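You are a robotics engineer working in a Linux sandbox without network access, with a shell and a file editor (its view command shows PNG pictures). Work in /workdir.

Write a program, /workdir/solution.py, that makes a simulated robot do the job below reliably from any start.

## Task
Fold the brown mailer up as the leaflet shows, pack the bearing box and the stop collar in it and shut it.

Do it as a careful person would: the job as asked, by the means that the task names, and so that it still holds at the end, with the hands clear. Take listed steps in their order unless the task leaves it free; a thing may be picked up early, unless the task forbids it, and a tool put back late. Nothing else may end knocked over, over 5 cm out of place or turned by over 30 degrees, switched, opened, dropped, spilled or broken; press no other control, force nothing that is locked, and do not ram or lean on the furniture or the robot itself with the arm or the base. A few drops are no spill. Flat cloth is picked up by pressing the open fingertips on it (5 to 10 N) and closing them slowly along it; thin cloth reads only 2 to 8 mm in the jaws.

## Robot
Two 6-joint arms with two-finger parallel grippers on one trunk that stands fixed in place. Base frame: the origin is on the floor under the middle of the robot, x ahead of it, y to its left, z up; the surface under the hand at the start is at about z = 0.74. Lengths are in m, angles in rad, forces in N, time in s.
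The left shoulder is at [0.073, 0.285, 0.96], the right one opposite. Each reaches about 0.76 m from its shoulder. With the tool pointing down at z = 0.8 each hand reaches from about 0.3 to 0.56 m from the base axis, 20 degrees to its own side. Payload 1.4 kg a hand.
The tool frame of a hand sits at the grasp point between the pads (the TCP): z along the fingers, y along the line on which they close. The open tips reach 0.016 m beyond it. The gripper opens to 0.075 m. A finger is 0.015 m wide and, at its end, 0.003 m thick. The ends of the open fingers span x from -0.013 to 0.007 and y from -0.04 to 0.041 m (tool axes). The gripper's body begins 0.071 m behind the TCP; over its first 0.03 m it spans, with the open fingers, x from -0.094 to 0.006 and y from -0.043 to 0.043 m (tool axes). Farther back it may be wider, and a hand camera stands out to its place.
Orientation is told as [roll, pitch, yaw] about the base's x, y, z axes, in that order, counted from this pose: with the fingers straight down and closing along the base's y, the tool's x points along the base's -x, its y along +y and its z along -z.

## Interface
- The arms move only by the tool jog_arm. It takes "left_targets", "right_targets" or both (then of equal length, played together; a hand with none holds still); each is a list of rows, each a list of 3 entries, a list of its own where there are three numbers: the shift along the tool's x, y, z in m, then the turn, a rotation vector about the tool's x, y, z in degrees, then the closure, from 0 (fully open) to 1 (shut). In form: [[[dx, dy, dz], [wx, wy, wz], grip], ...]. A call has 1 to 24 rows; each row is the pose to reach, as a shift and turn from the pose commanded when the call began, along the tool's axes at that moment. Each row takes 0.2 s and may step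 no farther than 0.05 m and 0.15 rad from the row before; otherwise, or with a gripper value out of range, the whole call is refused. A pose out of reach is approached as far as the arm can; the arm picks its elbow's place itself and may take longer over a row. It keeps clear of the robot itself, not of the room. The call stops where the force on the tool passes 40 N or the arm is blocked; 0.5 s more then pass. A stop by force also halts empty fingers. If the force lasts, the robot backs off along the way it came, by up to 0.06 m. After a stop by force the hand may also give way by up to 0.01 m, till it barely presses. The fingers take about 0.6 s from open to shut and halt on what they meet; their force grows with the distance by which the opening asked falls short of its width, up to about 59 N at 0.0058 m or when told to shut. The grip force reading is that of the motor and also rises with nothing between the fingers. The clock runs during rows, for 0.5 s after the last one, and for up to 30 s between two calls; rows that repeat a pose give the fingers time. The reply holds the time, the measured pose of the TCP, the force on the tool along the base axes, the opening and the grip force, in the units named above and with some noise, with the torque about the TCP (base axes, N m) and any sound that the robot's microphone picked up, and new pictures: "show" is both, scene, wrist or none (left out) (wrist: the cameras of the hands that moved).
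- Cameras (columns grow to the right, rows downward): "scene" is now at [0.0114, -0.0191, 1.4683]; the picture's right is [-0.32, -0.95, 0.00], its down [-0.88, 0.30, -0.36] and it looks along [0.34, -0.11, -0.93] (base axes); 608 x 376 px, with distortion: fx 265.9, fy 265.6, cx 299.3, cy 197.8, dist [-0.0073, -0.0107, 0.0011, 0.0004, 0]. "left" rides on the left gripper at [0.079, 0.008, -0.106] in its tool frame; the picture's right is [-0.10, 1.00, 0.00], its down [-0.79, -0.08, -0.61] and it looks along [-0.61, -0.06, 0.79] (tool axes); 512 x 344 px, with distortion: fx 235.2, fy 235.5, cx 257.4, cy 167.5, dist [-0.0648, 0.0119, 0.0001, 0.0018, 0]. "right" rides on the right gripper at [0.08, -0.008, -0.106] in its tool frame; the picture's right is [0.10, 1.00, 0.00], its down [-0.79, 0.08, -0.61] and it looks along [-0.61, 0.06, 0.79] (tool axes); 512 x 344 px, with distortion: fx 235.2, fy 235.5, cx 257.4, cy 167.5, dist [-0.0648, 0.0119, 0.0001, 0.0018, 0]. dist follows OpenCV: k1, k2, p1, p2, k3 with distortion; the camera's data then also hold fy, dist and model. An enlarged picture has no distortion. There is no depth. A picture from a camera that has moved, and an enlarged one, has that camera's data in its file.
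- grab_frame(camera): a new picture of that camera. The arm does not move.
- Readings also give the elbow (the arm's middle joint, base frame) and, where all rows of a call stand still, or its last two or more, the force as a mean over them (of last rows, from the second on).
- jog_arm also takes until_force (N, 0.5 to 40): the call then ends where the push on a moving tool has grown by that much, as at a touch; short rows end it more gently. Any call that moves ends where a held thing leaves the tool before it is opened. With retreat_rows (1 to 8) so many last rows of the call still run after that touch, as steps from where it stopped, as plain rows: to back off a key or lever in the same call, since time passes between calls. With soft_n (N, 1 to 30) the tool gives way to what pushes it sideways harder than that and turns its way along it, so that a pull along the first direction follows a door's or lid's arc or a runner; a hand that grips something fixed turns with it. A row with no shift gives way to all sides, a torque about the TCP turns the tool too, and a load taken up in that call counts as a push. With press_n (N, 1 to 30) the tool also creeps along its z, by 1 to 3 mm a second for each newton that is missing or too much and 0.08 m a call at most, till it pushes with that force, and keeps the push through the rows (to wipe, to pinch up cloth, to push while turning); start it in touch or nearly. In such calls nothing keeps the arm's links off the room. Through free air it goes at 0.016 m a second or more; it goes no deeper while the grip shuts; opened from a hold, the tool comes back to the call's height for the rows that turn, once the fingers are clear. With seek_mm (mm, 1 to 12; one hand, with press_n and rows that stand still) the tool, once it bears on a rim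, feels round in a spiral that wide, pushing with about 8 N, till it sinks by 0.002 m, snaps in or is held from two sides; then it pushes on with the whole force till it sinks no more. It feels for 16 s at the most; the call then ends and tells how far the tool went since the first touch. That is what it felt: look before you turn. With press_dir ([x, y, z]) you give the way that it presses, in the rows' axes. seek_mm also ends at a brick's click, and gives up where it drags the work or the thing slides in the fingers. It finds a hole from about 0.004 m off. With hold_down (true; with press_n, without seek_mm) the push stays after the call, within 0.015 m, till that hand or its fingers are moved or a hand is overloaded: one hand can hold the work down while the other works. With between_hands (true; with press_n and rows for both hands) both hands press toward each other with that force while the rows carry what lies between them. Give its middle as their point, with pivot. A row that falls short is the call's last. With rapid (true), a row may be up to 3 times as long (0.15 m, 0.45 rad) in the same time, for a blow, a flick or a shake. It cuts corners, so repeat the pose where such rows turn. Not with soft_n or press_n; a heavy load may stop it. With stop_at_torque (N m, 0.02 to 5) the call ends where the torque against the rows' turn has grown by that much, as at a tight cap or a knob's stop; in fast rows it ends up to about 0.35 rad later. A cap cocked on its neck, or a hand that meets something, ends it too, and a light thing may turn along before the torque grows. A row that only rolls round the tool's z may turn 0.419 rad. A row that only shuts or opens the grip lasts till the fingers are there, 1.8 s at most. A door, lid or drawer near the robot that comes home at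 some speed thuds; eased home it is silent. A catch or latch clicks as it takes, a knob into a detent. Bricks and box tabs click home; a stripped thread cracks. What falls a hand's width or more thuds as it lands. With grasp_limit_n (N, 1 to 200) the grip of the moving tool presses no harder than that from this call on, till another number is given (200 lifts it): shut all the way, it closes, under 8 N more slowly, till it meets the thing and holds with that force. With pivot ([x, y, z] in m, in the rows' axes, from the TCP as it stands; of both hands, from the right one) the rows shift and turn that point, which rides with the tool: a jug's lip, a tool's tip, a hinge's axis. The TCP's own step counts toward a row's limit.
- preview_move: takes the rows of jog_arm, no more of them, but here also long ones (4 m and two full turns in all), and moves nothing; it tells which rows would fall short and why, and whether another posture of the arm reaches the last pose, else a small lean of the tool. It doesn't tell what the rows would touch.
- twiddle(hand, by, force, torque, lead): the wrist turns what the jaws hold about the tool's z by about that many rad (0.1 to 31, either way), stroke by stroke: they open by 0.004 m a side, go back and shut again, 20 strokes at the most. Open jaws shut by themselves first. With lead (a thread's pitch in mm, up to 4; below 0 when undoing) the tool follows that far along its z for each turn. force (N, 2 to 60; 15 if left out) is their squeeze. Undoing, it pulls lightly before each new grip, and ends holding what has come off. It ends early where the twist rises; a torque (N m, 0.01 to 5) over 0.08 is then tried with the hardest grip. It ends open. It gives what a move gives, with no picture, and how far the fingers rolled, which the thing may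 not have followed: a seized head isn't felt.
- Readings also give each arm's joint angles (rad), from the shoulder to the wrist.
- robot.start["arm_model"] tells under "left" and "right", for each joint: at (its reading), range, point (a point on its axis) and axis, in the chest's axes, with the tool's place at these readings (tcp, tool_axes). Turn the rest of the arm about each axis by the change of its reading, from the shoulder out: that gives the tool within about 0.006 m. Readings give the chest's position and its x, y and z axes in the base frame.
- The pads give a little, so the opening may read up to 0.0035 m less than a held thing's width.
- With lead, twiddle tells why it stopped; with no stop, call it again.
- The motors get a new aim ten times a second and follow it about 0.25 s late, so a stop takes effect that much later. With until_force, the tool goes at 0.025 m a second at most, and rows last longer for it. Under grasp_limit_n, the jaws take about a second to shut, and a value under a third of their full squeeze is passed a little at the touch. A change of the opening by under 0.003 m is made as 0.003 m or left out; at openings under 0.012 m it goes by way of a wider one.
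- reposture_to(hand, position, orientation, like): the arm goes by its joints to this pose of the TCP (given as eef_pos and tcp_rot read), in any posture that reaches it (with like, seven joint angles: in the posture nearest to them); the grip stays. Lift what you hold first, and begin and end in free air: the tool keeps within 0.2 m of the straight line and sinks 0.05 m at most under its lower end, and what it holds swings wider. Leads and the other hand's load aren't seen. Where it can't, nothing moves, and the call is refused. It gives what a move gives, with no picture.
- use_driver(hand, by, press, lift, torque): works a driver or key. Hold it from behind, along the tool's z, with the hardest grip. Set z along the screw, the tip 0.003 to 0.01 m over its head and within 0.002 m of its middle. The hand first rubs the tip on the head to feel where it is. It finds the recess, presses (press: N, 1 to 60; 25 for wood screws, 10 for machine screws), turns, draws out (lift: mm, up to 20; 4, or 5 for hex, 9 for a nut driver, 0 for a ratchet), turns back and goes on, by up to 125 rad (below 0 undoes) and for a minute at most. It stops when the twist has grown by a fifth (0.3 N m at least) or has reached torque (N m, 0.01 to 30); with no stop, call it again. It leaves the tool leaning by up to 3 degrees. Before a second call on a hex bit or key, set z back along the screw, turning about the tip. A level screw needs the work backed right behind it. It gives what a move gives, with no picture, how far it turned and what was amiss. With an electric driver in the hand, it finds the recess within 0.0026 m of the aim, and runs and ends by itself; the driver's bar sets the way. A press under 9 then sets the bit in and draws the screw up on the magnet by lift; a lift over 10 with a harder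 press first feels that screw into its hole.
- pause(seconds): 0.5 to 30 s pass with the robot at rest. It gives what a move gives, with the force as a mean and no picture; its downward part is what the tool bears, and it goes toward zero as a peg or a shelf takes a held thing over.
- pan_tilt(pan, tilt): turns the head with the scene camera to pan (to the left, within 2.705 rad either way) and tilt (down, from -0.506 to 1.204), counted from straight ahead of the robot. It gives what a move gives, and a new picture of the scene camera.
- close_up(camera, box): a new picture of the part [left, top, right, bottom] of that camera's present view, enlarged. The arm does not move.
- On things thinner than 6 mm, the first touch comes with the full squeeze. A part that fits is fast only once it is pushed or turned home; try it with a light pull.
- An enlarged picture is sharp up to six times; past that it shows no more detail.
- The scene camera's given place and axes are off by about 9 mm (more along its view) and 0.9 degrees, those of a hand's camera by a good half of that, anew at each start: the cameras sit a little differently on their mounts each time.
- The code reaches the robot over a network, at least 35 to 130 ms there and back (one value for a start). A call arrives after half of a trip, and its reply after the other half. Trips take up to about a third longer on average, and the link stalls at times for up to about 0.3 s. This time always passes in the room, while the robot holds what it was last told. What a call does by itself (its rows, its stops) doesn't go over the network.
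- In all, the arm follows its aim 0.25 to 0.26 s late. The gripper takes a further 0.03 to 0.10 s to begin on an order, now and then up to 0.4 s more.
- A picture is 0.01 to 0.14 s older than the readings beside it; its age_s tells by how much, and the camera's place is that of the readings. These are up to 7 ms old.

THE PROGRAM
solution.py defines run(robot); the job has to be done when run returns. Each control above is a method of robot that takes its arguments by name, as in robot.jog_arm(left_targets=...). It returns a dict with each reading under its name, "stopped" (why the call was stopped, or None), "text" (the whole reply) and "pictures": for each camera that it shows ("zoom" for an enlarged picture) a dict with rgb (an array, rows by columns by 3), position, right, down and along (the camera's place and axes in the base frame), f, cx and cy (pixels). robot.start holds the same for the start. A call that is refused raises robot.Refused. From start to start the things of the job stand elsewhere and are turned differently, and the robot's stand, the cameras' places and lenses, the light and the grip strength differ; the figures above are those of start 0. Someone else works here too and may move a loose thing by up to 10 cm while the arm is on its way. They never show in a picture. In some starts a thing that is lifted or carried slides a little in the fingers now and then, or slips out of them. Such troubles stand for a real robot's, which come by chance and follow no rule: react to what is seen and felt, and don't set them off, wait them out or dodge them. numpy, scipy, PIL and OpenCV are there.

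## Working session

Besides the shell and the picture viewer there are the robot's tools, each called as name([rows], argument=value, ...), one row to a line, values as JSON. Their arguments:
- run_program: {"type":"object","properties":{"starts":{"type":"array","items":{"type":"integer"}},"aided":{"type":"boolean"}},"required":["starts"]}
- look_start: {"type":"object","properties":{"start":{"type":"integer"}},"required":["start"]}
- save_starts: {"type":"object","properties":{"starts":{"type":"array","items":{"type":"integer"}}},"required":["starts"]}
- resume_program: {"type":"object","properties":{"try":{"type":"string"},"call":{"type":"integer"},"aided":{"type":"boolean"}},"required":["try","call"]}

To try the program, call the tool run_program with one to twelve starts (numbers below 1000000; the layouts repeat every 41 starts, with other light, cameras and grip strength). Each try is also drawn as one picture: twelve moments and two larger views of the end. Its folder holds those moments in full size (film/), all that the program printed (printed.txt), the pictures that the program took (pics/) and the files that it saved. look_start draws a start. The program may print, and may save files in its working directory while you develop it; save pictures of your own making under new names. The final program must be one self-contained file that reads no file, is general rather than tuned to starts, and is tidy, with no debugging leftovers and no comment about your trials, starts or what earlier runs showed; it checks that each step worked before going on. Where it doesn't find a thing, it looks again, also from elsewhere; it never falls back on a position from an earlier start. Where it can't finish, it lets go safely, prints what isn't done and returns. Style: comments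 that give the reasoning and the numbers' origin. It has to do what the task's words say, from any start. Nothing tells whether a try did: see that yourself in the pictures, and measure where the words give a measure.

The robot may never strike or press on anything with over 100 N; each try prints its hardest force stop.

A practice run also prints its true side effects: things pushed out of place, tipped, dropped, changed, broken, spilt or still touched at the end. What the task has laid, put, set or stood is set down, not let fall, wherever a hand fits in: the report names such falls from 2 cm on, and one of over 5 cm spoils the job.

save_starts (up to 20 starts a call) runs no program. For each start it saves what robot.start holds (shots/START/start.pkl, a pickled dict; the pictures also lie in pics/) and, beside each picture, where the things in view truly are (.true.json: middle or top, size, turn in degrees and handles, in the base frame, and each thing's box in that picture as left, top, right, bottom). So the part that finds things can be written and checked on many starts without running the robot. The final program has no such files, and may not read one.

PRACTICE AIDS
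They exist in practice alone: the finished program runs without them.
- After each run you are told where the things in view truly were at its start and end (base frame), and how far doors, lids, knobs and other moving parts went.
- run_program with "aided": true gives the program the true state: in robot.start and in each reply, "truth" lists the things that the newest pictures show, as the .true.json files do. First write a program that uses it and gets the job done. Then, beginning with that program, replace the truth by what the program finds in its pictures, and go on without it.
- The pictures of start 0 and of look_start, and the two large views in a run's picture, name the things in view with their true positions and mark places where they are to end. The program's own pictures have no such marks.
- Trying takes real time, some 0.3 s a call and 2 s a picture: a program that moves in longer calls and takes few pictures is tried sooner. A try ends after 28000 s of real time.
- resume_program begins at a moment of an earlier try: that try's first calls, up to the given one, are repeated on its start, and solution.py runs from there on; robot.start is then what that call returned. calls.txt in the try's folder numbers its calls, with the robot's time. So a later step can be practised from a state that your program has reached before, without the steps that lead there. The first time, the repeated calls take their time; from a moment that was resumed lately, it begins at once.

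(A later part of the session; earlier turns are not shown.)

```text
truly, at the start (base frame, m): brown mailer middle [0.451, -0.241, 0.741], turned -9.0 degrees; bearing box middle [0.316, 0.016, 0.749], turned -88.0 degrees; brown mailer inside top [0.451, -0.237, 0.743], turned -9.0 degrees; stop collar middle [0.615, -0.434, 0.748], turned 177.0 degrees; brown mailer left lid wing middle [0.372, -0.053, 0.741], turned to 0.0 degrees (shut 90.0, open 0.0); brown mailer left front ear middle [0.324, -0.31, 0.741], turned to -0.0 degrees (shut 90.0, open 0.0); brown mailer left back ear middle [0.35, -0.139, 0.741], turned to 0.0 degrees (shut 90.0, open 0.0); brown mailer left outer wall middle [0.327, -0.223, 0.741], turned to -0.0 degrees (shut 90.0, open 0.0); brown mailer left wall top middle [0.292, -0.218, 0.741], turned to -0.0 degrees (shut 90.0, open 0.0); brown mailer left inner wall middle [0.259, -0.213, 0.741], turned to -0.0 degrees (shut 90.0, open 0.0); brown mailer front wall middle [0.438, -0.328, 0.741], turned to 0.0 degrees (shut 90.0, open 0.0); brown mailer lid middle [0.476, -0.069, 0.741], turned to -0.0 degrees (shut 90.0, open 0.0); brown mailer tuck flap middle [0.489, 0.013, 0.741], turned to -0.0 degrees (shut 90.0, open 0.0); brown mailer back wall middle [0.464, -0.154, 0.741], turned to -0.0 degrees (shut 90.0, open 0.0); brown mailer right front ear middle [0.551, -0.344, 0.741], turned to -0.0 degrees (shut 90.0, open 0.0); brown mailer right outer wall middle [0.574, -0.26, 0.741], turned to -0.0 degrees (shut 90.0, open 0.0)
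truly, at the end (base frame, m): brown mailer middle [0.386, -0.012, 0.741], turned -91.0 degrees; bearing box middle [0.382, 0.009, 0.752], turned 180.0 degrees; brown mailer right wall top middle [0.385, -0.102, 0.805], turned to 87.5 degrees (shut 90.0, open 0.0); brown mailer left wall top middle [0.387, 0.078, 0.804], turned to 92.9 degrees (shut 90.0, open 0.0); brown mailer right front ear middle [0.354, -0.102, 0.772], turned to 89.5 degrees (shut 90.0, open 0.0); brown mailer right outer wall middle [0.385, -0.106, 0.773], turned to 89.6 degrees (shut 90.0, open 0.0); brown mailer left front ear middle [0.355, 0.078, 0.772], turned to 89.5 degrees (shut 90.0, open 0.0); brown mailer left outer wall middle [0.387, 0.082, 0.773], turned to 89.6 degrees (shut 90.0, open 0.0); brown mailer right inner wall middle [0.385, -0.098, 0.774], turned to 91.9 degrees (shut 90.0, open 0.0); brown mailer right lid wing middle [0.386, -0.094, 0.779], turned to 90.8 degrees (shut 90.0, open 0.0); brown mailer left inner wall middle [0.387, 0.074, 0.773], turned to 86.5 degrees (shut 90.0, open 0.0); brown mailer left lid wing middle [0.388, 0.069, 0.779], turned to 92.3 degrees (shut 90.0, open 0.0); brown mailer lid middle [0.387, -0.012, 0.802], turned to 91.2 degrees (shut 90.0, open 0.0); brown mailer front wall middle [0.329, -0.011, 0.773], turned to 89.2 degrees (shut 90.0, open 0.0); brown mailer tuck flap middle [0.332, -0.012, 0.772], turned to 88.3 degrees (shut 90.0, open 0.0); brown mailer back wall middle [0.442, -0.013, 0.773], turned to 91.1 degrees (shut 90.0, open 0.0)
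truly, parts that move: brown mailer left lid wing turns from 90 (shut) to 0 (open) degrees: 0 at the start, 0 to 171.7 on the way, 92.3 at the end; brown mailer left front ear turns from 90 (shut) to 0 (open) degrees: -0 at the start, -69.6 to 159.4 on the way, 89.5 at the end; brown mailer left back ear turns from 90 (shut) to 0 (open) degrees: 0 at the start, -78.2 to 168.2 on the way, 89.5 at the end; brown mailer left outer wall turns from 90 (shut) to 0 (open) degrees: -0 at the start, -1.6 to 90.4 on the way, 89.6 at the end; brown mailer left wall top turns from 90 (shut) to 0 (open) degrees: -0 at the start, -0.7 to 97.9 on the way, 92.9 at the end; brown mailer left inner wall turns from 90 (shut) to 0 (open) degrees: -0 at the start, -0 to 110.1 on the way, 86.5 at the end; brown mailer front wall turns from 90 (shut) to 0 (open) degrees: 0 at the start, 0 to 159.1 on the way, 89.2 at the end; brown mailer lid turns from 90 (shut) to 0 (open) degrees: -0 at the start, -63.5 to 91.2 on the way, 91.2 at the end
The mailer is folded, packed and shut.

start 1254: the program ran to its end; ended at 963 s after 512 calls; force stops 0; side effects: none; picture: runs/099_start1254/film.png
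truly, at the start (base frame, m): brown mailer middle [0.372, -0.088, 0.741], turned -104.0 degrees; bearing box middle [0.339, 0.196, 0.749], turned -87.0 degrees; brown mailer inside top [0.376, -0.089, 0.743], turned -104.0 degrees; stop collar middle [0.475, -0.307, 0.748], turned -154.0 degrees; brown mailer left front ear middle [0.315, 0.044, 0.741], turned to -0.0 degrees (shut 90.0, open 0.0); brown mailer left wall top middle [0.41, 0.067, 0.741], turned to 0.0 degrees (shut 90.0, open 0.0); brown mailer left outer wall middle [0.402, 0.033, 0.741], turned to -0.0 degrees (shut 90.0, open 0.0); brown mailer left inner wall middle [0.418, 0.1, 0.741], turned to 0.0 degrees (shut 90.0, open 0.0); brown mailer front wall middle [0.287, -0.067, 0.741], turned to 0.0 degrees (shut 90.0, open 0.0); brown mailer left back ear middle [0.484, 0.003, 0.741], turned to 0.0 degrees (shut 90.0, open 0.0); brown mailer back wall middle [0.458, -0.109, 0.741], turned to -0.0 degrees (shut 90.0, open 0.0); brown mailer left lid wing middle [0.567, -0.028, 0.741], turned to 0.0 degrees (shut 90.0, open 0.0); brown mailer right front ear middle [0.26, -0.179, 0.741], turned to -0.0 degrees (shut 90.0, open 0.0); brown mailer right outer wall middle [0.342, -0.21, 0.741], turned to -0.0 degrees (shut 90.0, open 0.0); brown mailer right inner wall middle [0.326, -0.277, 0.741], turned to 0.0 degrees (shut 90.0, open 0.0); brown mailer lid middle [0.541, -0.13, 0.741], turned to -0.0 degrees (shut 90.0, open 0.0)
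truly, at the end (base frame, m): brown mailer middle [0.388, -0.012, 0.741], turned -89.0 degrees; bearing box middle [0.382, 0.009, 0.752], turned 1.0 degrees; stop collar middle [0.385, -0.058, 0.751], turned -63.0 degrees; brown mailer right wall top middle [0.389, -0.102, 0.805], turned to 88.4 degrees (shut 90.0, open 0.0); brown mailer left wall top middle [0.387, 0.078, 0.805], turned to 87.5 degrees (shut 90.0, open 0.0); brown mailer right front ear middle [0.357, -0.102, 0.772], turned to 89.5 degrees (shut 90.0, open 0.0); brown mailer right outer wall middle [0.389, -0.106, 0.773], turned to 89.6 degrees (shut 90.0, open 0.0); brown mailer left front ear middle [0.355, 0.078, 0.772], turned to 89.5 degrees (shut 90.0, open 0.0); brown mailer left outer wall middle [0.387, 0.082, 0.773], turned to 89.6 degrees (shut 90.0, open 0.0); brown mailer right inner wall middle [0.389, -0.098, 0.774], turned to 90.9 degrees (shut 90.0, open 0.0); brown mailer right lid wing middle [0.39, -0.093, 0.779], turned to 93.3 degrees (shut 90.0, open 0.0); brown mailer left inner wall middle [0.387, 0.074, 0.774], turned to 91.8 degrees (shut 90.0, open 0.0); brown mailer left lid wing middle [0.388, 0.069, 0.779], turned to 91.4 degrees (shut 90.0, open 0.0); brown mailer lid middle [0.388, -0.012, 0.802], turned to 91.2 degrees (shut 90.0, open 0.0); brown mailer front wall middle [0.331, -0.013, 0.773], turned to 89.2 degrees (shut 90.0, open 0.0); brown mailer tuck flap middle [0.334, -0.013, 0.772], turned to 88.4 degrees (shut 90.0, open 0.0)
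truly, parts that move: brown mailer left front ear turns from 90 (shut) to 0 (open) degrees: -0 at the start, -70.9 to 167.7 on the way, 89.5 at the end; brown mailer left wall top turns from 90 (shut) to 0 (open) degrees: 0 at the start, -0.9 to 97.9 on the way, 87.5 at the end; brown mailer left outer wall turns from 90 (shut) to 0 (open) degrees: -0 at the start, -2.5 to 90.4 on the way, 89.6 at the end; brown mailer left inner wall turns from 90 (shut) to 0 (open) degrees: 0 at the start, 0 to 110.2 on the way, 91.8 at the end; brown mailer front wall turns from 90 (shut) to 0 (open) degrees: 0 at the start, 0 to 160.1 on the way, 89.2 at the end; brown mailer left back ear turns from 90 (shut) to 0 (open) degrees: 0 at the start, -78.8 to 166.5 on the way, 89.5 at the end; brown mailer back wall turns from 90 (shut) to 0 (open) degrees: -0 at the start, -0 to 162.5 on the way, 91.2 at the end; brown mailer left lid wing turns from 90 (shut) to 0 (open) degrees: 0 at the start, 0 to 171 on the way, 91.4 at the end
The mailer is folded, packed and shut.
```

```bash
cd /workdir; cat runs/099_start1235/calls.txt | awk '{print substr($0,1,150)}' | sed -n 120,270p; ls runs/099_start1235/pics | tr '\n' ' '
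```

```text
120 237.1 s jog_arm
121 238.4 s jog_arm
122 239.8 s jog_arm
123 241.0 s jog_arm
124 242.2 s jog_arm
125 243.3 s jog_arm
126 244.5 s jog_arm
127 246.7 s jog_arm
128 249.2 s jog_arm
129 250.6 s jog_arm
130 253.8 s jog_arm
131 253.8 s close_up
132 258.2 s jog_arm
133 261.0 s jog_arm
134 265.8 s jog_arm
135 267.1 s jog_arm
136 268.3 s jog_arm
137 269.5 s jog_arm
138 270.5 s jog_arm
139 271.6 s jog_arm
140 274.0 s jog_arm
141 276.4 s jog_arm
142 276.4 s close_up
143 280.4 s jog_arm
144 281.7 s jog_arm
145 284.1 s jog_arm
146 287.7 s jog_arm
147 289.3 s jog_arm
148 290.4 s jog_arm
149 291.6 s jog_arm
150 292.8 s jog_arm
151 294.0 s jog_arm
152 295.1 s jog_arm
153 296.5 s jog_arm
154 298.1 s jog_arm
155 300.3 s jog_arm
156 302.6 s jog_arm
157 304.2 s jog_arm
158 305.6 s jog_arm
159 306.9 s jog_arm
160 308.3 s jog_arm
161 310.1 s jog_arm
162 312.0 s jog_arm
163 315.8 s jog_arm
164 317.4 s jog_arm
165 318.8 s jog_arm
166 320.2 s jog_arm
167 321.5 s jog_arm
168 322.9 s jog_arm
169 326.3 s jog_arm
170 328.0 s jog_arm
171 331.4 s jog_arm
172 332.8 s jog_arm
173 335.3 s jog_arm
174 337.0 s jog_arm
175 341.0 s jog_arm
176 342.8 s jog_arm
177 344.9 s jog_arm
178 348.4 s jog_arm
179 348.5 s close_up
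180 352.7 s jog_arm
181 354.1 s jog_arm
182 356.5 s jog_arm
183 360.8 s jog_arm
184 362.2 s jog_arm
185 363.4 s jog_arm
186 364.6 s jog_arm
187 365.5 s jog_arm
188 366.9 s jog_arm
189 368.3 s jog_arm
190 369.3 s jog_arm
191 370.2 s jog_arm
192 372.0 s jog_arm
193 374.2 s jog_arm
194 374.9 s jog_arm
195 377.5 s jog_arm
196 378.9 s jog_arm
197 381.0 s jog_arm
198 384.4 s jog_arm
199 384.5 s close_up
200 389.0 s jog_arm
201 391.6 s jog_arm
202 394.4 s jog_arm
203 395.7 s jog_arm
204 396.9 s jog_arm
205 398.3 s jog_arm
206 399.7 s jog_arm
207 400.8 s jog_arm
208 403.2 s jog_arm
209 405.6 s jog_arm
210 405.6 s close_up
211 409.6 s jog_arm
212 411.0 s jog_arm
213 413.5 s jog_arm
214 417.9 s jog_arm
215 419.3 s jog_arm
216 420.5 s jog_arm
217 421.5 s jog_arm
218 422.4 s jog_arm
219 423.8 s jog_arm
220 425.7 s jog_arm
221 426.6 s jog_arm
222 427.6 s jog_arm
223 429.6 s jog_arm
224 431.8 s jog_arm
225 432.5 s jog_arm
226 435.1 s jog_arm
227 436.5 s jog_arm
228 438.6 s jog_arm
229 442.0 s jog_arm
230 442.1 s close_up
231 446.4 s jog_arm
232 447.8 s jog_arm
233 450.1 s jog_arm
234 454.5 s jog_arm
235 455.9 s jog_arm
236 457.1 s jog_arm
237 458.0 s jog_arm
238 459.0 s jog_arm
239 460.4 s jog_arm
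240 461.7 s jog_arm
241 462.7 s jog_arm
242 463.7 s jog_arm
243 465.4 s jog_arm
244 467.8 s jog_arm
245 468.6 s jog_arm
246 471.2 s jog_arm
247 472.5 s jog_arm
248 474.7 s jog_arm
249 478.1 s jog_arm
250 478.1 s close_up
251 482.5 s jog_arm
252 483.9 s jog_arm
253 486.3 s jog_arm
254 490.6 s jog_arm
255 492.1 s jog_arm
256 493.2 s jog_arm
257 494.4 s jog_arm
258 495.4 s jog_arm
259 496.7 s jog_arm
260 498.1 s jog_arm
261 499.3 s jog_arm
262 501.1 s jog_arm
263 503.0 s jog_arm
264 504.0 s jog_arm
265 506.6 s jog_arm
266 507.9 s jog_arm
267 510.1 s jog_arm
268 513.5 s jog_arm
269 513.5 s close_up
000_left.json 000_left.png 000_right.json 000_right.png 000_scene.json 000_scene.png 002_scene.json 002_scene.png 003_zoom.json 003_zoom.png 005_left.json 005_left.png 008_left.json 008_left.png 010_left.json 010_left.png 013_left.json 013_left.png 017_right.json 017_right.png 019_right.json 019_right.png 022_right.json 022_right.png 025_right.json 025_right.png 030_scene.json 030_scene.png 031_zoom.json 031_zoom.png 032_zoom.json 032_zoom.png 034_scene.json 034_scene.png 035_zoom.json 035_zoom.png 037_left.json 037_left.png 040_zoom.json 040_zoom.png 045_left.json 045_left.png 054_left.json 054_left.png 059_right.json 059_right.png 068_right.json 068_right.png 071_zoom.json 071_zoom.png 085_zoom.json 085_zoom.png 117_zoom.json 117_zoom.png 131_zoom.json 131_zoom.png 159_zoom.json 159_zoom.png 171_zoom.json 171_zoom.png 212_zoom.json 212_zoom.png 234_zoom.json 234_zoom.png 246_zoom.json 246_zoom.png 268_zoom.json 268_zoom.png 289_zoom.json 289_zoom.png 309_zoom.json 309_zoom.png 
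```

View /workdir/runs/099_start1235/film.png

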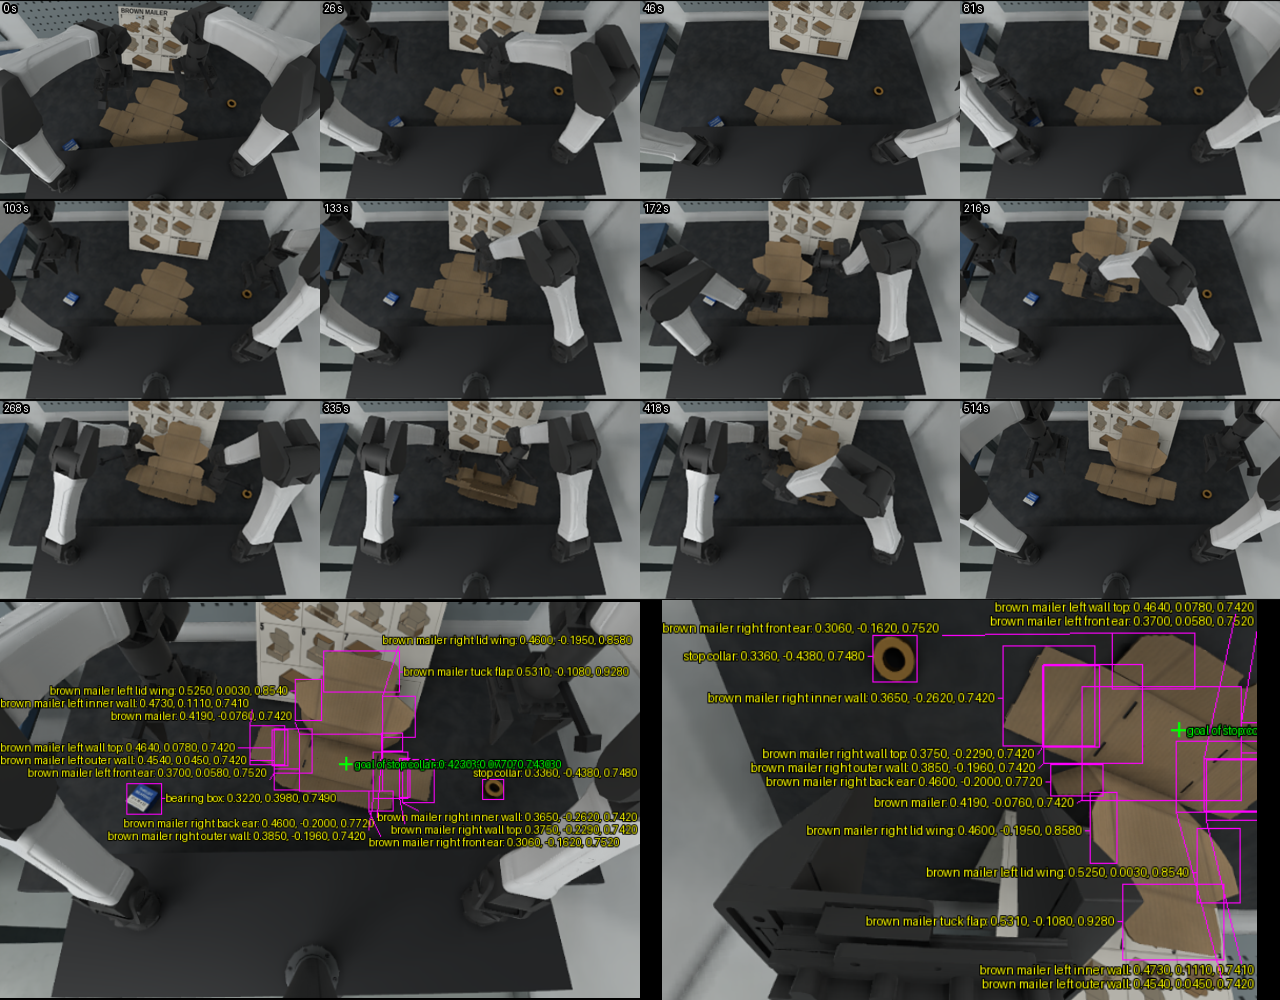

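```bash
cd /workdir; cat src/g_job.py
```

```text
from f_rig import *  #DEV


# ---------------------------------------------------------------- finding things

# Lean, roll and height of the hand for the calibration views: between them they move every joint.
SIGHTS = (((10, -10, 0), 110), ((35, 0, 20), 75), ((15, -20, 85), 100), ((20, -15, -40), 90))
# The farthest that a fold stands by itself. Seen edge-on, or sunk into the tray, it may be fitted beyond that.
FARTHEST = {'front': 94, 'back': 96, 'lid': 90, 'left outer': 90, 'right outer': 90}


class Job:
    """What is known of the mailer and the goods, and the looks and touches that all steps share."""

    def __init__(self, robot):
        self.rig = Rig(robot)
        self.place, self.angles = vec(400, 0, AHEAD), {}      # mid-bench, until the blank is found
        self.tries = 0      # how often the present step has failed
        self.items = goods()

    def resting(self, hand):
        """Up and to the side, out of the scene camera's view of the mailer."""
        return Way.at((0, np.clip(self.place[1], -110, 110), AHEAD), (-300 * SIDE[hand], 340, 210), (0, 0, 0), OPENING)

    def rest(self, *hands):
        """Takes the hands, or both, to their resting places."""
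        hands = hands or tuple(SIDE)
        self.rig.go({hand: self.resting(hand) for hand in hands})
        for hand in sorted(self.rig.unsure & set(hands)):
            self.rig.confirm(hand)
        self.rig.resting |= set(hands)

    def retreat(self):
        """Opens the jaws a little and draws each hand back along its fingers, then rests."""
        rig = self.rig
        rig.gripping.clear()
        for hand in sorted(set(SIDE) - rig.resting, key=lambda hand: -rig.point(hand)[2]):
            here = Way.of(rig.tool(hand), min(rig.width(hand) + 16 * (rig.width(hand) > 1), OPENING))
            back = here.but(here.point - 70 * here.pose[:3, 2])
            with suppress(Missed):
                rig.go({hand: [here] * 3 + [back, back.raised(max(TABLE + 130 - back.point[2], 0))]}, step=25, grasp_limit_n=200)
        for hand in 2 * tuple(SIDE):
            if hand not in rig.resting:
                with suppress(Missed):
                    self.rest(hand)

    def attempt(self, action, *arguments):
        """Does something; if a move is stopped, gets clear so that the state can be looked at."""
        try:
            action(*arguments)
            self.rest()
            return True
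        except Missed as trouble:
            log('MISSED', action.__name__, trouble)
            print(f'{action.__name__} was broken off: {trouble}')
            self.retreat()
            return False

    def stand_aside(self):
        """Takes both hands out of the view of the whole bench, and gives a picture of it."""
        self.rig.go({hand: [Way.at((0, 0, AHEAD), (-420 * s, 340, 215), (0, -10, 0), OPENING),
                            Way.at((0, 0, AHEAD), (-600 * s, 240, 220), (20 * s, -10, 40 * s), OPENING)]
                     for hand, s in SIDE.items()})
        return self.rig.scene_picture()

    def survey(self):
        """Finds the flat blank and calibrates on it, anew if it has not lain still meanwhile."""
        rig = self.rig
        for pan in (0.3, -0.3, 0, 0):
            picture = self.stand_aside()
            self.place, share = match_mailer(picture, {}, vec(400, -50), 300, np.arange(-180, 180, 4))
            log('blank', self.place, round(share, 2))
            if share < 0.4:     # a whole blank scores about twice that; look again with the head turned
                rig.pan = pan
                continue
            rig.bench = Bench(picture, self.place)
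            enough = self.attempt(self.calibrate)
            picture = self.stand_aside()
            self.locate()
            shift = self.place - rig.calibration.place
            if enough and np.linalg.norm(shift[:2]) < 5 and abs(wrap(shift[2])) < 1.5:
                rig.bench = Bench(picture, self.place)
                return
        raise Failed('the flat mailer could not be found and measured')

    def calibrate(self):
        """Shows the blank to all cameras. Each hand needs at least three good views of it."""
        rig = self.rig
        rig.calibration.begin(self.place)
        enough = rig.calibration.add(rig.close_up(np.vstack(footprint(self.place, {}))))
        spots = block((-90, -45, 0, 45, 90), range(-40, 161, 20), (0,))
        for hand in SIDE:
            s = -SIDE[hand]
            for lap, ((lean_x, lean_y, roll), height) in enumerate(SIGHTS * 2):
                if lap >= len(SIGHTS):
                    rig.calibration.review()
                    if rig.calibration.views(hand) >= 4:
                        break
                lean = (s * lean_x, lean_y, s * roll)
                sight = attitude(*lean) @ (-73, 0, 122)     # from the middle of the view to the fingertips
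                ways = [Way.at((*spot[:2], AHEAD), (height + 5 * lap * (lap >= len(SIGHTS))) * sight / sight[2], lean, OPENING)
                        for spot in apply(on_table(self.place), spots)]
                room = rig.room(hand, np.array([way.pose for way in ways]))
                cost = np.hypot(2 * spots[:, 0], spots[:, 1] - 70) + [abs(way.point[0] - 400) for way in ways]
                if room.max() > 12:
                    rig.go({hand: ways[np.where(room > 12, cost, np.inf).argmin()]}, settle=2)
                    rig.calibration.add(rig.hand_picture(hand))
            enough &= rig.calibration.views(hand) >= 3
            self.rest(hand)
        self.place = rig.calibration.place
        log('calibrated', round(rig.calibration.cost), self.place, *(a.errors[:6].round(1) for a in rig.arms.values()))
        if not enough:
            raise Missed('too few views of the blank were usable')

    def explain(self, picture, names):
        """Fits the mailer to a picture: (place, angles of the named folds, quality).

        The quality is the overlap with what is brown, and a third of the share of edges that are seen.
        Goods in the tray lower the one, and a brown lid over a brown tray the other."""
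        camera, brown = inverse(picture.pose), warmth(cv2.GaussianBlur(picture.rgb, (0, 0), 1)) > BROWN
        seen = picture.hidden == 0

        def model(x):
            angles = {**self.angles, **dict(zip(names, x[3:]))}
            return [{name: camera @ on_table(x[:3]) @ T for name, T in panel_poses(angles).items()}]

        def overlap(x):
            cover = card_cover(picture, model(x)[0]) > 0
            return np.sum(cover & brown & seen) / max(np.sum((cover | brown) & seen), 1)

        def fitted(x, rival=None):
            reaches = (20, 14, 9, 5, 3, 2) if picture.arm is None else (9, 5, 3, 2)     # a hand's view is not enlarged
            fit = EdgeFit([picture], model, x, [15, 15, 5] + [20] * len(names), reaches)
            log('locate', picture.arm and picture.arm.name, names, fit.x.round(1), 'moved', (fit.x[:3] - self.place).round(1), fit.count(), round(fit.share(), 2), 'iou', round(overlap(fit.x), 3), self.true())
            return rival if rival and overlap(rival.x) >= overlap(fit.x) else fit

        # Edges are sought only near the model. If the mailer has moved, the first fit may lead the folds astray.
        expected = [self.angles.get(name, 0) for name in names]
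        fit = fitted(np.r_[self.place, expected])
        if np.linalg.norm(fit.x[:2] - self.place[:2]) > 8:
            fit = fitted(np.r_[fit.x[:3], expected], fit)
        # A fold that stands quite otherwise is found by its area, the one that explains the most first.
        doubtful = set(range(3, len(fit.x)))
        for _ in names:
            others = [(np.r_[fit.x[:k], fold, fit.x[k + 1:]], k) for k in doubtful for fold in range(-30, 111, 10)]
            other, k = max(others, key=lambda other: overlap(other[0]))
            if overlap(other) < overlap(fit.x) + 0.004:
                break
            fit = fitted(other, fit)
            doubtful.remove(k)
        self.picture = picture  #DEV
        angles = {name: min(fold, FARTHEST.get(name, 110)) for name, fold in zip(names, fit.x[3:])}
        return fit.x[:3], angles, overlap(fit.x) + fit.share() / 3

    def locate(self, *names):
        """Measures the mailer's place and the named folds in an enlarged scene picture."""
        rig = self.rig
        for _ in range(3):
            corners = np.vstack(footprint(self.place, self.angles))
            picture = rig.close_up(np.vstack([corners + shift for shift in block((-15, 15), (-15, 15), (0,))]))
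            place, angles, quality = self.explain(picture, names)
            if quality > 0.93:      # a right fit has 1 to 1.3, a wrong one under 0.9
                self.place = place
                self.angles.update(angles)
                return
            # It has been shoved or moved, so it is sought in the whole view, up to 140 mm away.
            yaws = self.place[2] + np.arange(-44, 45, 4)
            self.place = match_mailer(rig.scene_picture(), self.angles, self.place[:2], 140, yaws)[0]
            log('searched', self.place)
        raise Failed('the mailer does not look as it should')

    def measure(self, hand, *names):
        """Measures the named folds with a hand's camera. It sees brown things in the room too, which are left out."""
        picture = self.rig.hand_picture(hand)
        picture.hidden |= 1 - picture.region(apply(on_table(self.place), block((-105, 105), (-80, 70), (0, 170))))
        _, angles, quality = self.explain(picture, names)
        if quality < 0.75:
            raise Missed('the hand camera does not show the mailer where it should be')
        self.angles.update(angles)

    def see(self, item, picture, around=None, floor=0):
        """Looks for the item in a picture and notes its place; tells whether it was found."""
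        spot = item.spot(picture, self.rig.bench, around)
        if spot is None:
            return False
        if picture is self.rig.overview:
            picture = self.rig.close_up(block((-65, 65), (-65, 65), (0,)) + (*spot, TABLE))
        ends = np.array([picture.pose[:3, 3], (*spot, TABLE + 10)])
        frames = {name: on_table(self.place) @ T for name, T in panel_poses(self.angles).items()}
        screens = [apply(T, RINGS[name]) for name, T in frames.items() if apply(inverse(T), ends)[:, 2].prod() < 0]
        picture.hide(screens, max(5, int(picture.focal[0] / 130)))
        place = item.fit(picture, spot, floor)
        if place is not None:
            item.place = place
        return place is not None

    def find(self, item):
        """Looks for the item over the whole bench, then with the hand cameras where the robot hides it."""
        rig = self.rig
        if self.see(item, self.stand_aside()):
            return
        for out, roll in ((470, 70), (180, -60), (330, 0), (150, 75)):
            for hand, s in SIDE.items():
                rig.go({hand: Way.at((0, 0, AHEAD), (-out * s, 330, 200), (0, 0, -roll * s), OPENING)}, settle=1)
                found = self.see(item, rig.hand_picture(hand))
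                self.rest(hand)
                if found:
                    return
        raise Failed(f'the {item.name} cannot be found')

    def way(self, hand, point, lean, width=0, finger=0, force=(0, 0, 0)):
        """A waypoint in the mailer frame, written for the right hand and mirrored for the left."""
        s = -SIDE[hand]
        flip = vec(s, 1, 1)
        return Way.at(self.place, flip * point, vec(s, 1, s) * lean, width, s * finger, flip * force)

    def tip(self, hand):
        """Where the hand's point is, in the coordinates of way()."""
        return apply(inverse(on_table(self.place)), self.rig.point(hand)) * (-SIDE[hand], 1, 1)

    def touch(self, hand, way, height=70):
        """Comes down on a waypoint. Joint friction keeps the hand up to 5 mm above its aim."""
        self.rig.go({hand: [way.raised(height), way.raised(12)]})
        self.rig.go({hand: way.raised(-7)}, step=7, settle=1)

    def hold(self, hand, spot, lean=(25, 0, 90), width=OPENING, force=20, height=70):
        """Presses the blank onto the bench at spot. The push runs partly along the fingers, where the arm is stiff."""
        way = self.way(hand, (*spot, CARD), lean, width)
        self.touch(hand, way, height)
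        self.rig.go({hand: self.rig.here(hand, force * unit(0.6 * way.pose[:3, 2] - UP))}, step=14, settle=1)
        self.st('hold', hand)

    def let_go(self, hand, shift=(0, 0, 60)):
        """Takes the force off first, since the soft arm would spring on, and then moves away by shift."""
        here = self.rig.here(hand)
        shift = turn(2, self.place[2]) @ (vec(-SIDE[hand], 1, 1) * shift)
        self.rig.go({hand: [here, here.but(here.point + shift)]}, step=25)

    def peel(self, hand, edge, heading, to, lean=0, opening=OPENING):
        """Lifts a flap that lies flat on the bench; heading points out over its edge.

        Card cannot be pinched off a bench. So one fingertip presses on it just inside the flap's
        crease, and the other stands on the bench 6 mm outside the edge. The jaws close on the edge
        with 9 N, too little to buckle it. Then the hand tilts about the inner tip, up to the angle
        to, which leaves the flap standing at about 10 degrees. The tilt starts in small steps, so
        that the outer tip leaves the bench before it can lose the edge."""
        rig, edge, out = self.rig, vec(*edge, 0), vec(cos(heading), sin(heading), 0)
        inner = -1 if heading < -45 else 1
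        level = rot(lean * out) @ attitude(0, 0, heading + 90 * (1 - inner))
        gap = 6 + 4 * self.tries
        middle = edge + (gap - opening / 2) * out + (CARD / 2 + 6 * abs(sin(lean))) * UP
        down = self.way(hand, middle, attitude_of(rot(-2.5 * np.cross(out, UP)) @ level), opening)
        side = -SIDE[hand] * inner
        hinge, press = np.cross(-side * down.pose[:3, 1], UP), unit(0.4 * down.pose[:3, 2] - UP)
        self.touch(hand, down)
        self.cop('touch', hand)
        for _ in range(2):
            rig.go({hand: rig.here(hand, 26 * press, side * opening / 4)}, step=14, settle=2)
            self.cop('down', hand)
        rig.gripping.add(hand)
        rig.go({hand: rig.way[hand].but(width=opening - 4)}, settle=4, grasp_limit_n=9)
        self.cop('closed', hand)
        width = rig.width(hand)
        pivot = Way.of(rig.tool(hand), width, side * width / 2)
        rows = [{hand: pivot.turned(tilt * hinge).but(force=(26 - 4 * tilt / to) * press)}
                for tilt in (-1, -0.5, *np.linspace(-0.2, 1.6, 10), 2.2, 3, *np.linspace(4, to, 10))]
        rig.play(rows[:-2])
        held = rig.width(hand) > opening - gap - 15      # jaws that have missed the edge close on
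        self.cop('tilting', hand)
        rig.play(rows[-2:])
        self.cop('tilted', hand)
        rig.gripping.discard(hand)
        rig.play([{hand: rig.way[hand].but(force=force * press, width=opening)} for force in (20, 16, 12, 8, 4)], grasp_limit_n=200)
        rig.go({hand: [rig.here(hand).raised(8), down.raised(60)]}, step=25)
        if not held:
            raise Missed('the finger did not catch the edge of the card')

    def snap(self, tag, half=170, centre=(0, 0, 40)):  #DEV
        p = self.rig.close_up(apply(on_table(self.place), block((-half, half), (-half * .6, half * .6), (0,)) + centre))  #DEV
        cv2.imwrite(f'{self.rig.calls:03d}_{tag}.png', p.rgb[..., ::-1].astype(np.uint8))  #DEV
    #DEV<
    def true(self):
        T=self.rig.truth; ab=lambda n:''.join(w[0] for w in n.split()).upper() if ' ' in n else n
        if 'brown mailer' not in T: return ''
        m=T['brown mailer']
        return '| '+' '.join(f"{ab(n)}={T[n]['now']:.0f}" for n in sorted(self.rig.fresh) if 'now' in T[n] and abs(T[n]['now'])>0.6)+f" M{[round(1000*c) for c in m['centre']]} {m['yaw']}"+(f" tilt {m['tilt']}" if m['tilt'] else '')
    def cop(self,tag,hand):
        if isinstance(self.rig,Rehearsal): return
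        rig=self.rig; T=rig.tool(hand); F=T[:3,:3].T@rig.load(hand); M=T[:3,:3].T@np.array(rig.reply[hand+'_moment'])*1000; G=inverse(on_table(self.place))@T; w=rig.width(hand)
        log(rig.calls,tag,'cop %.0f'%((M[0]+16*F[1])/F[2]) if abs(F[2])>2 else '','F',F.round(1),'tips',*(apply(G,(0,k*w/2,16)).round(1) for k in (1,-1)),'w%.1f'%w,'g',rig.reply[hand+'_gripper_force'],self.true())
    def st(self,tag,*hands):
        if isinstance(self.rig,Rehearsal): return
        rig=self.rig; F=inverse(on_table(self.place))
        log(rig.calls,f"{rig.reply['t']:.0f}s",tag,*(f"{h[0]} {apply(F,rig.point(h)).round(1)} e{(F[:3,:3]@(rig.point(h)-rig.way[h].point)).round(0)} F{(F[:3,:3]@rig.load(h)).round(1)} w{rig.width(h):.1f}" for h in hands or SIDE),self.true())
    def save(self,tag=''):
        j=copy(self); j.rig=copy(self.rig); r=j.rig; r.robot=None; r.reply={k:v for k,v in r.reply.items() if k!='pictures'}; r.pictures=[]
        r.calibration=copy(r.calibration); r.calibration.sights=[]; r.calibration.mounts={}
        pickle.dump(j,open(f'state_{r.calls}.pkl','wb')); log('SAVED',r.calls,tag,f"{r.reply['t']:.0f}s")
    @classmethod
    def restore(cls,robot,run,n):
        j=pickle.load(open(f'/workdir/runs/{run}/state_{n}.pkl','rb')); j.__class__=cls; j.rig.robot=robot
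        if hasattr(j,'k'): j.scripts=j.scripts[j.k:]; del j.k
        for s in j.scripts:
            if s.step==('reach_in',): s.step=('packing',)
        return j
    #DEV>
```

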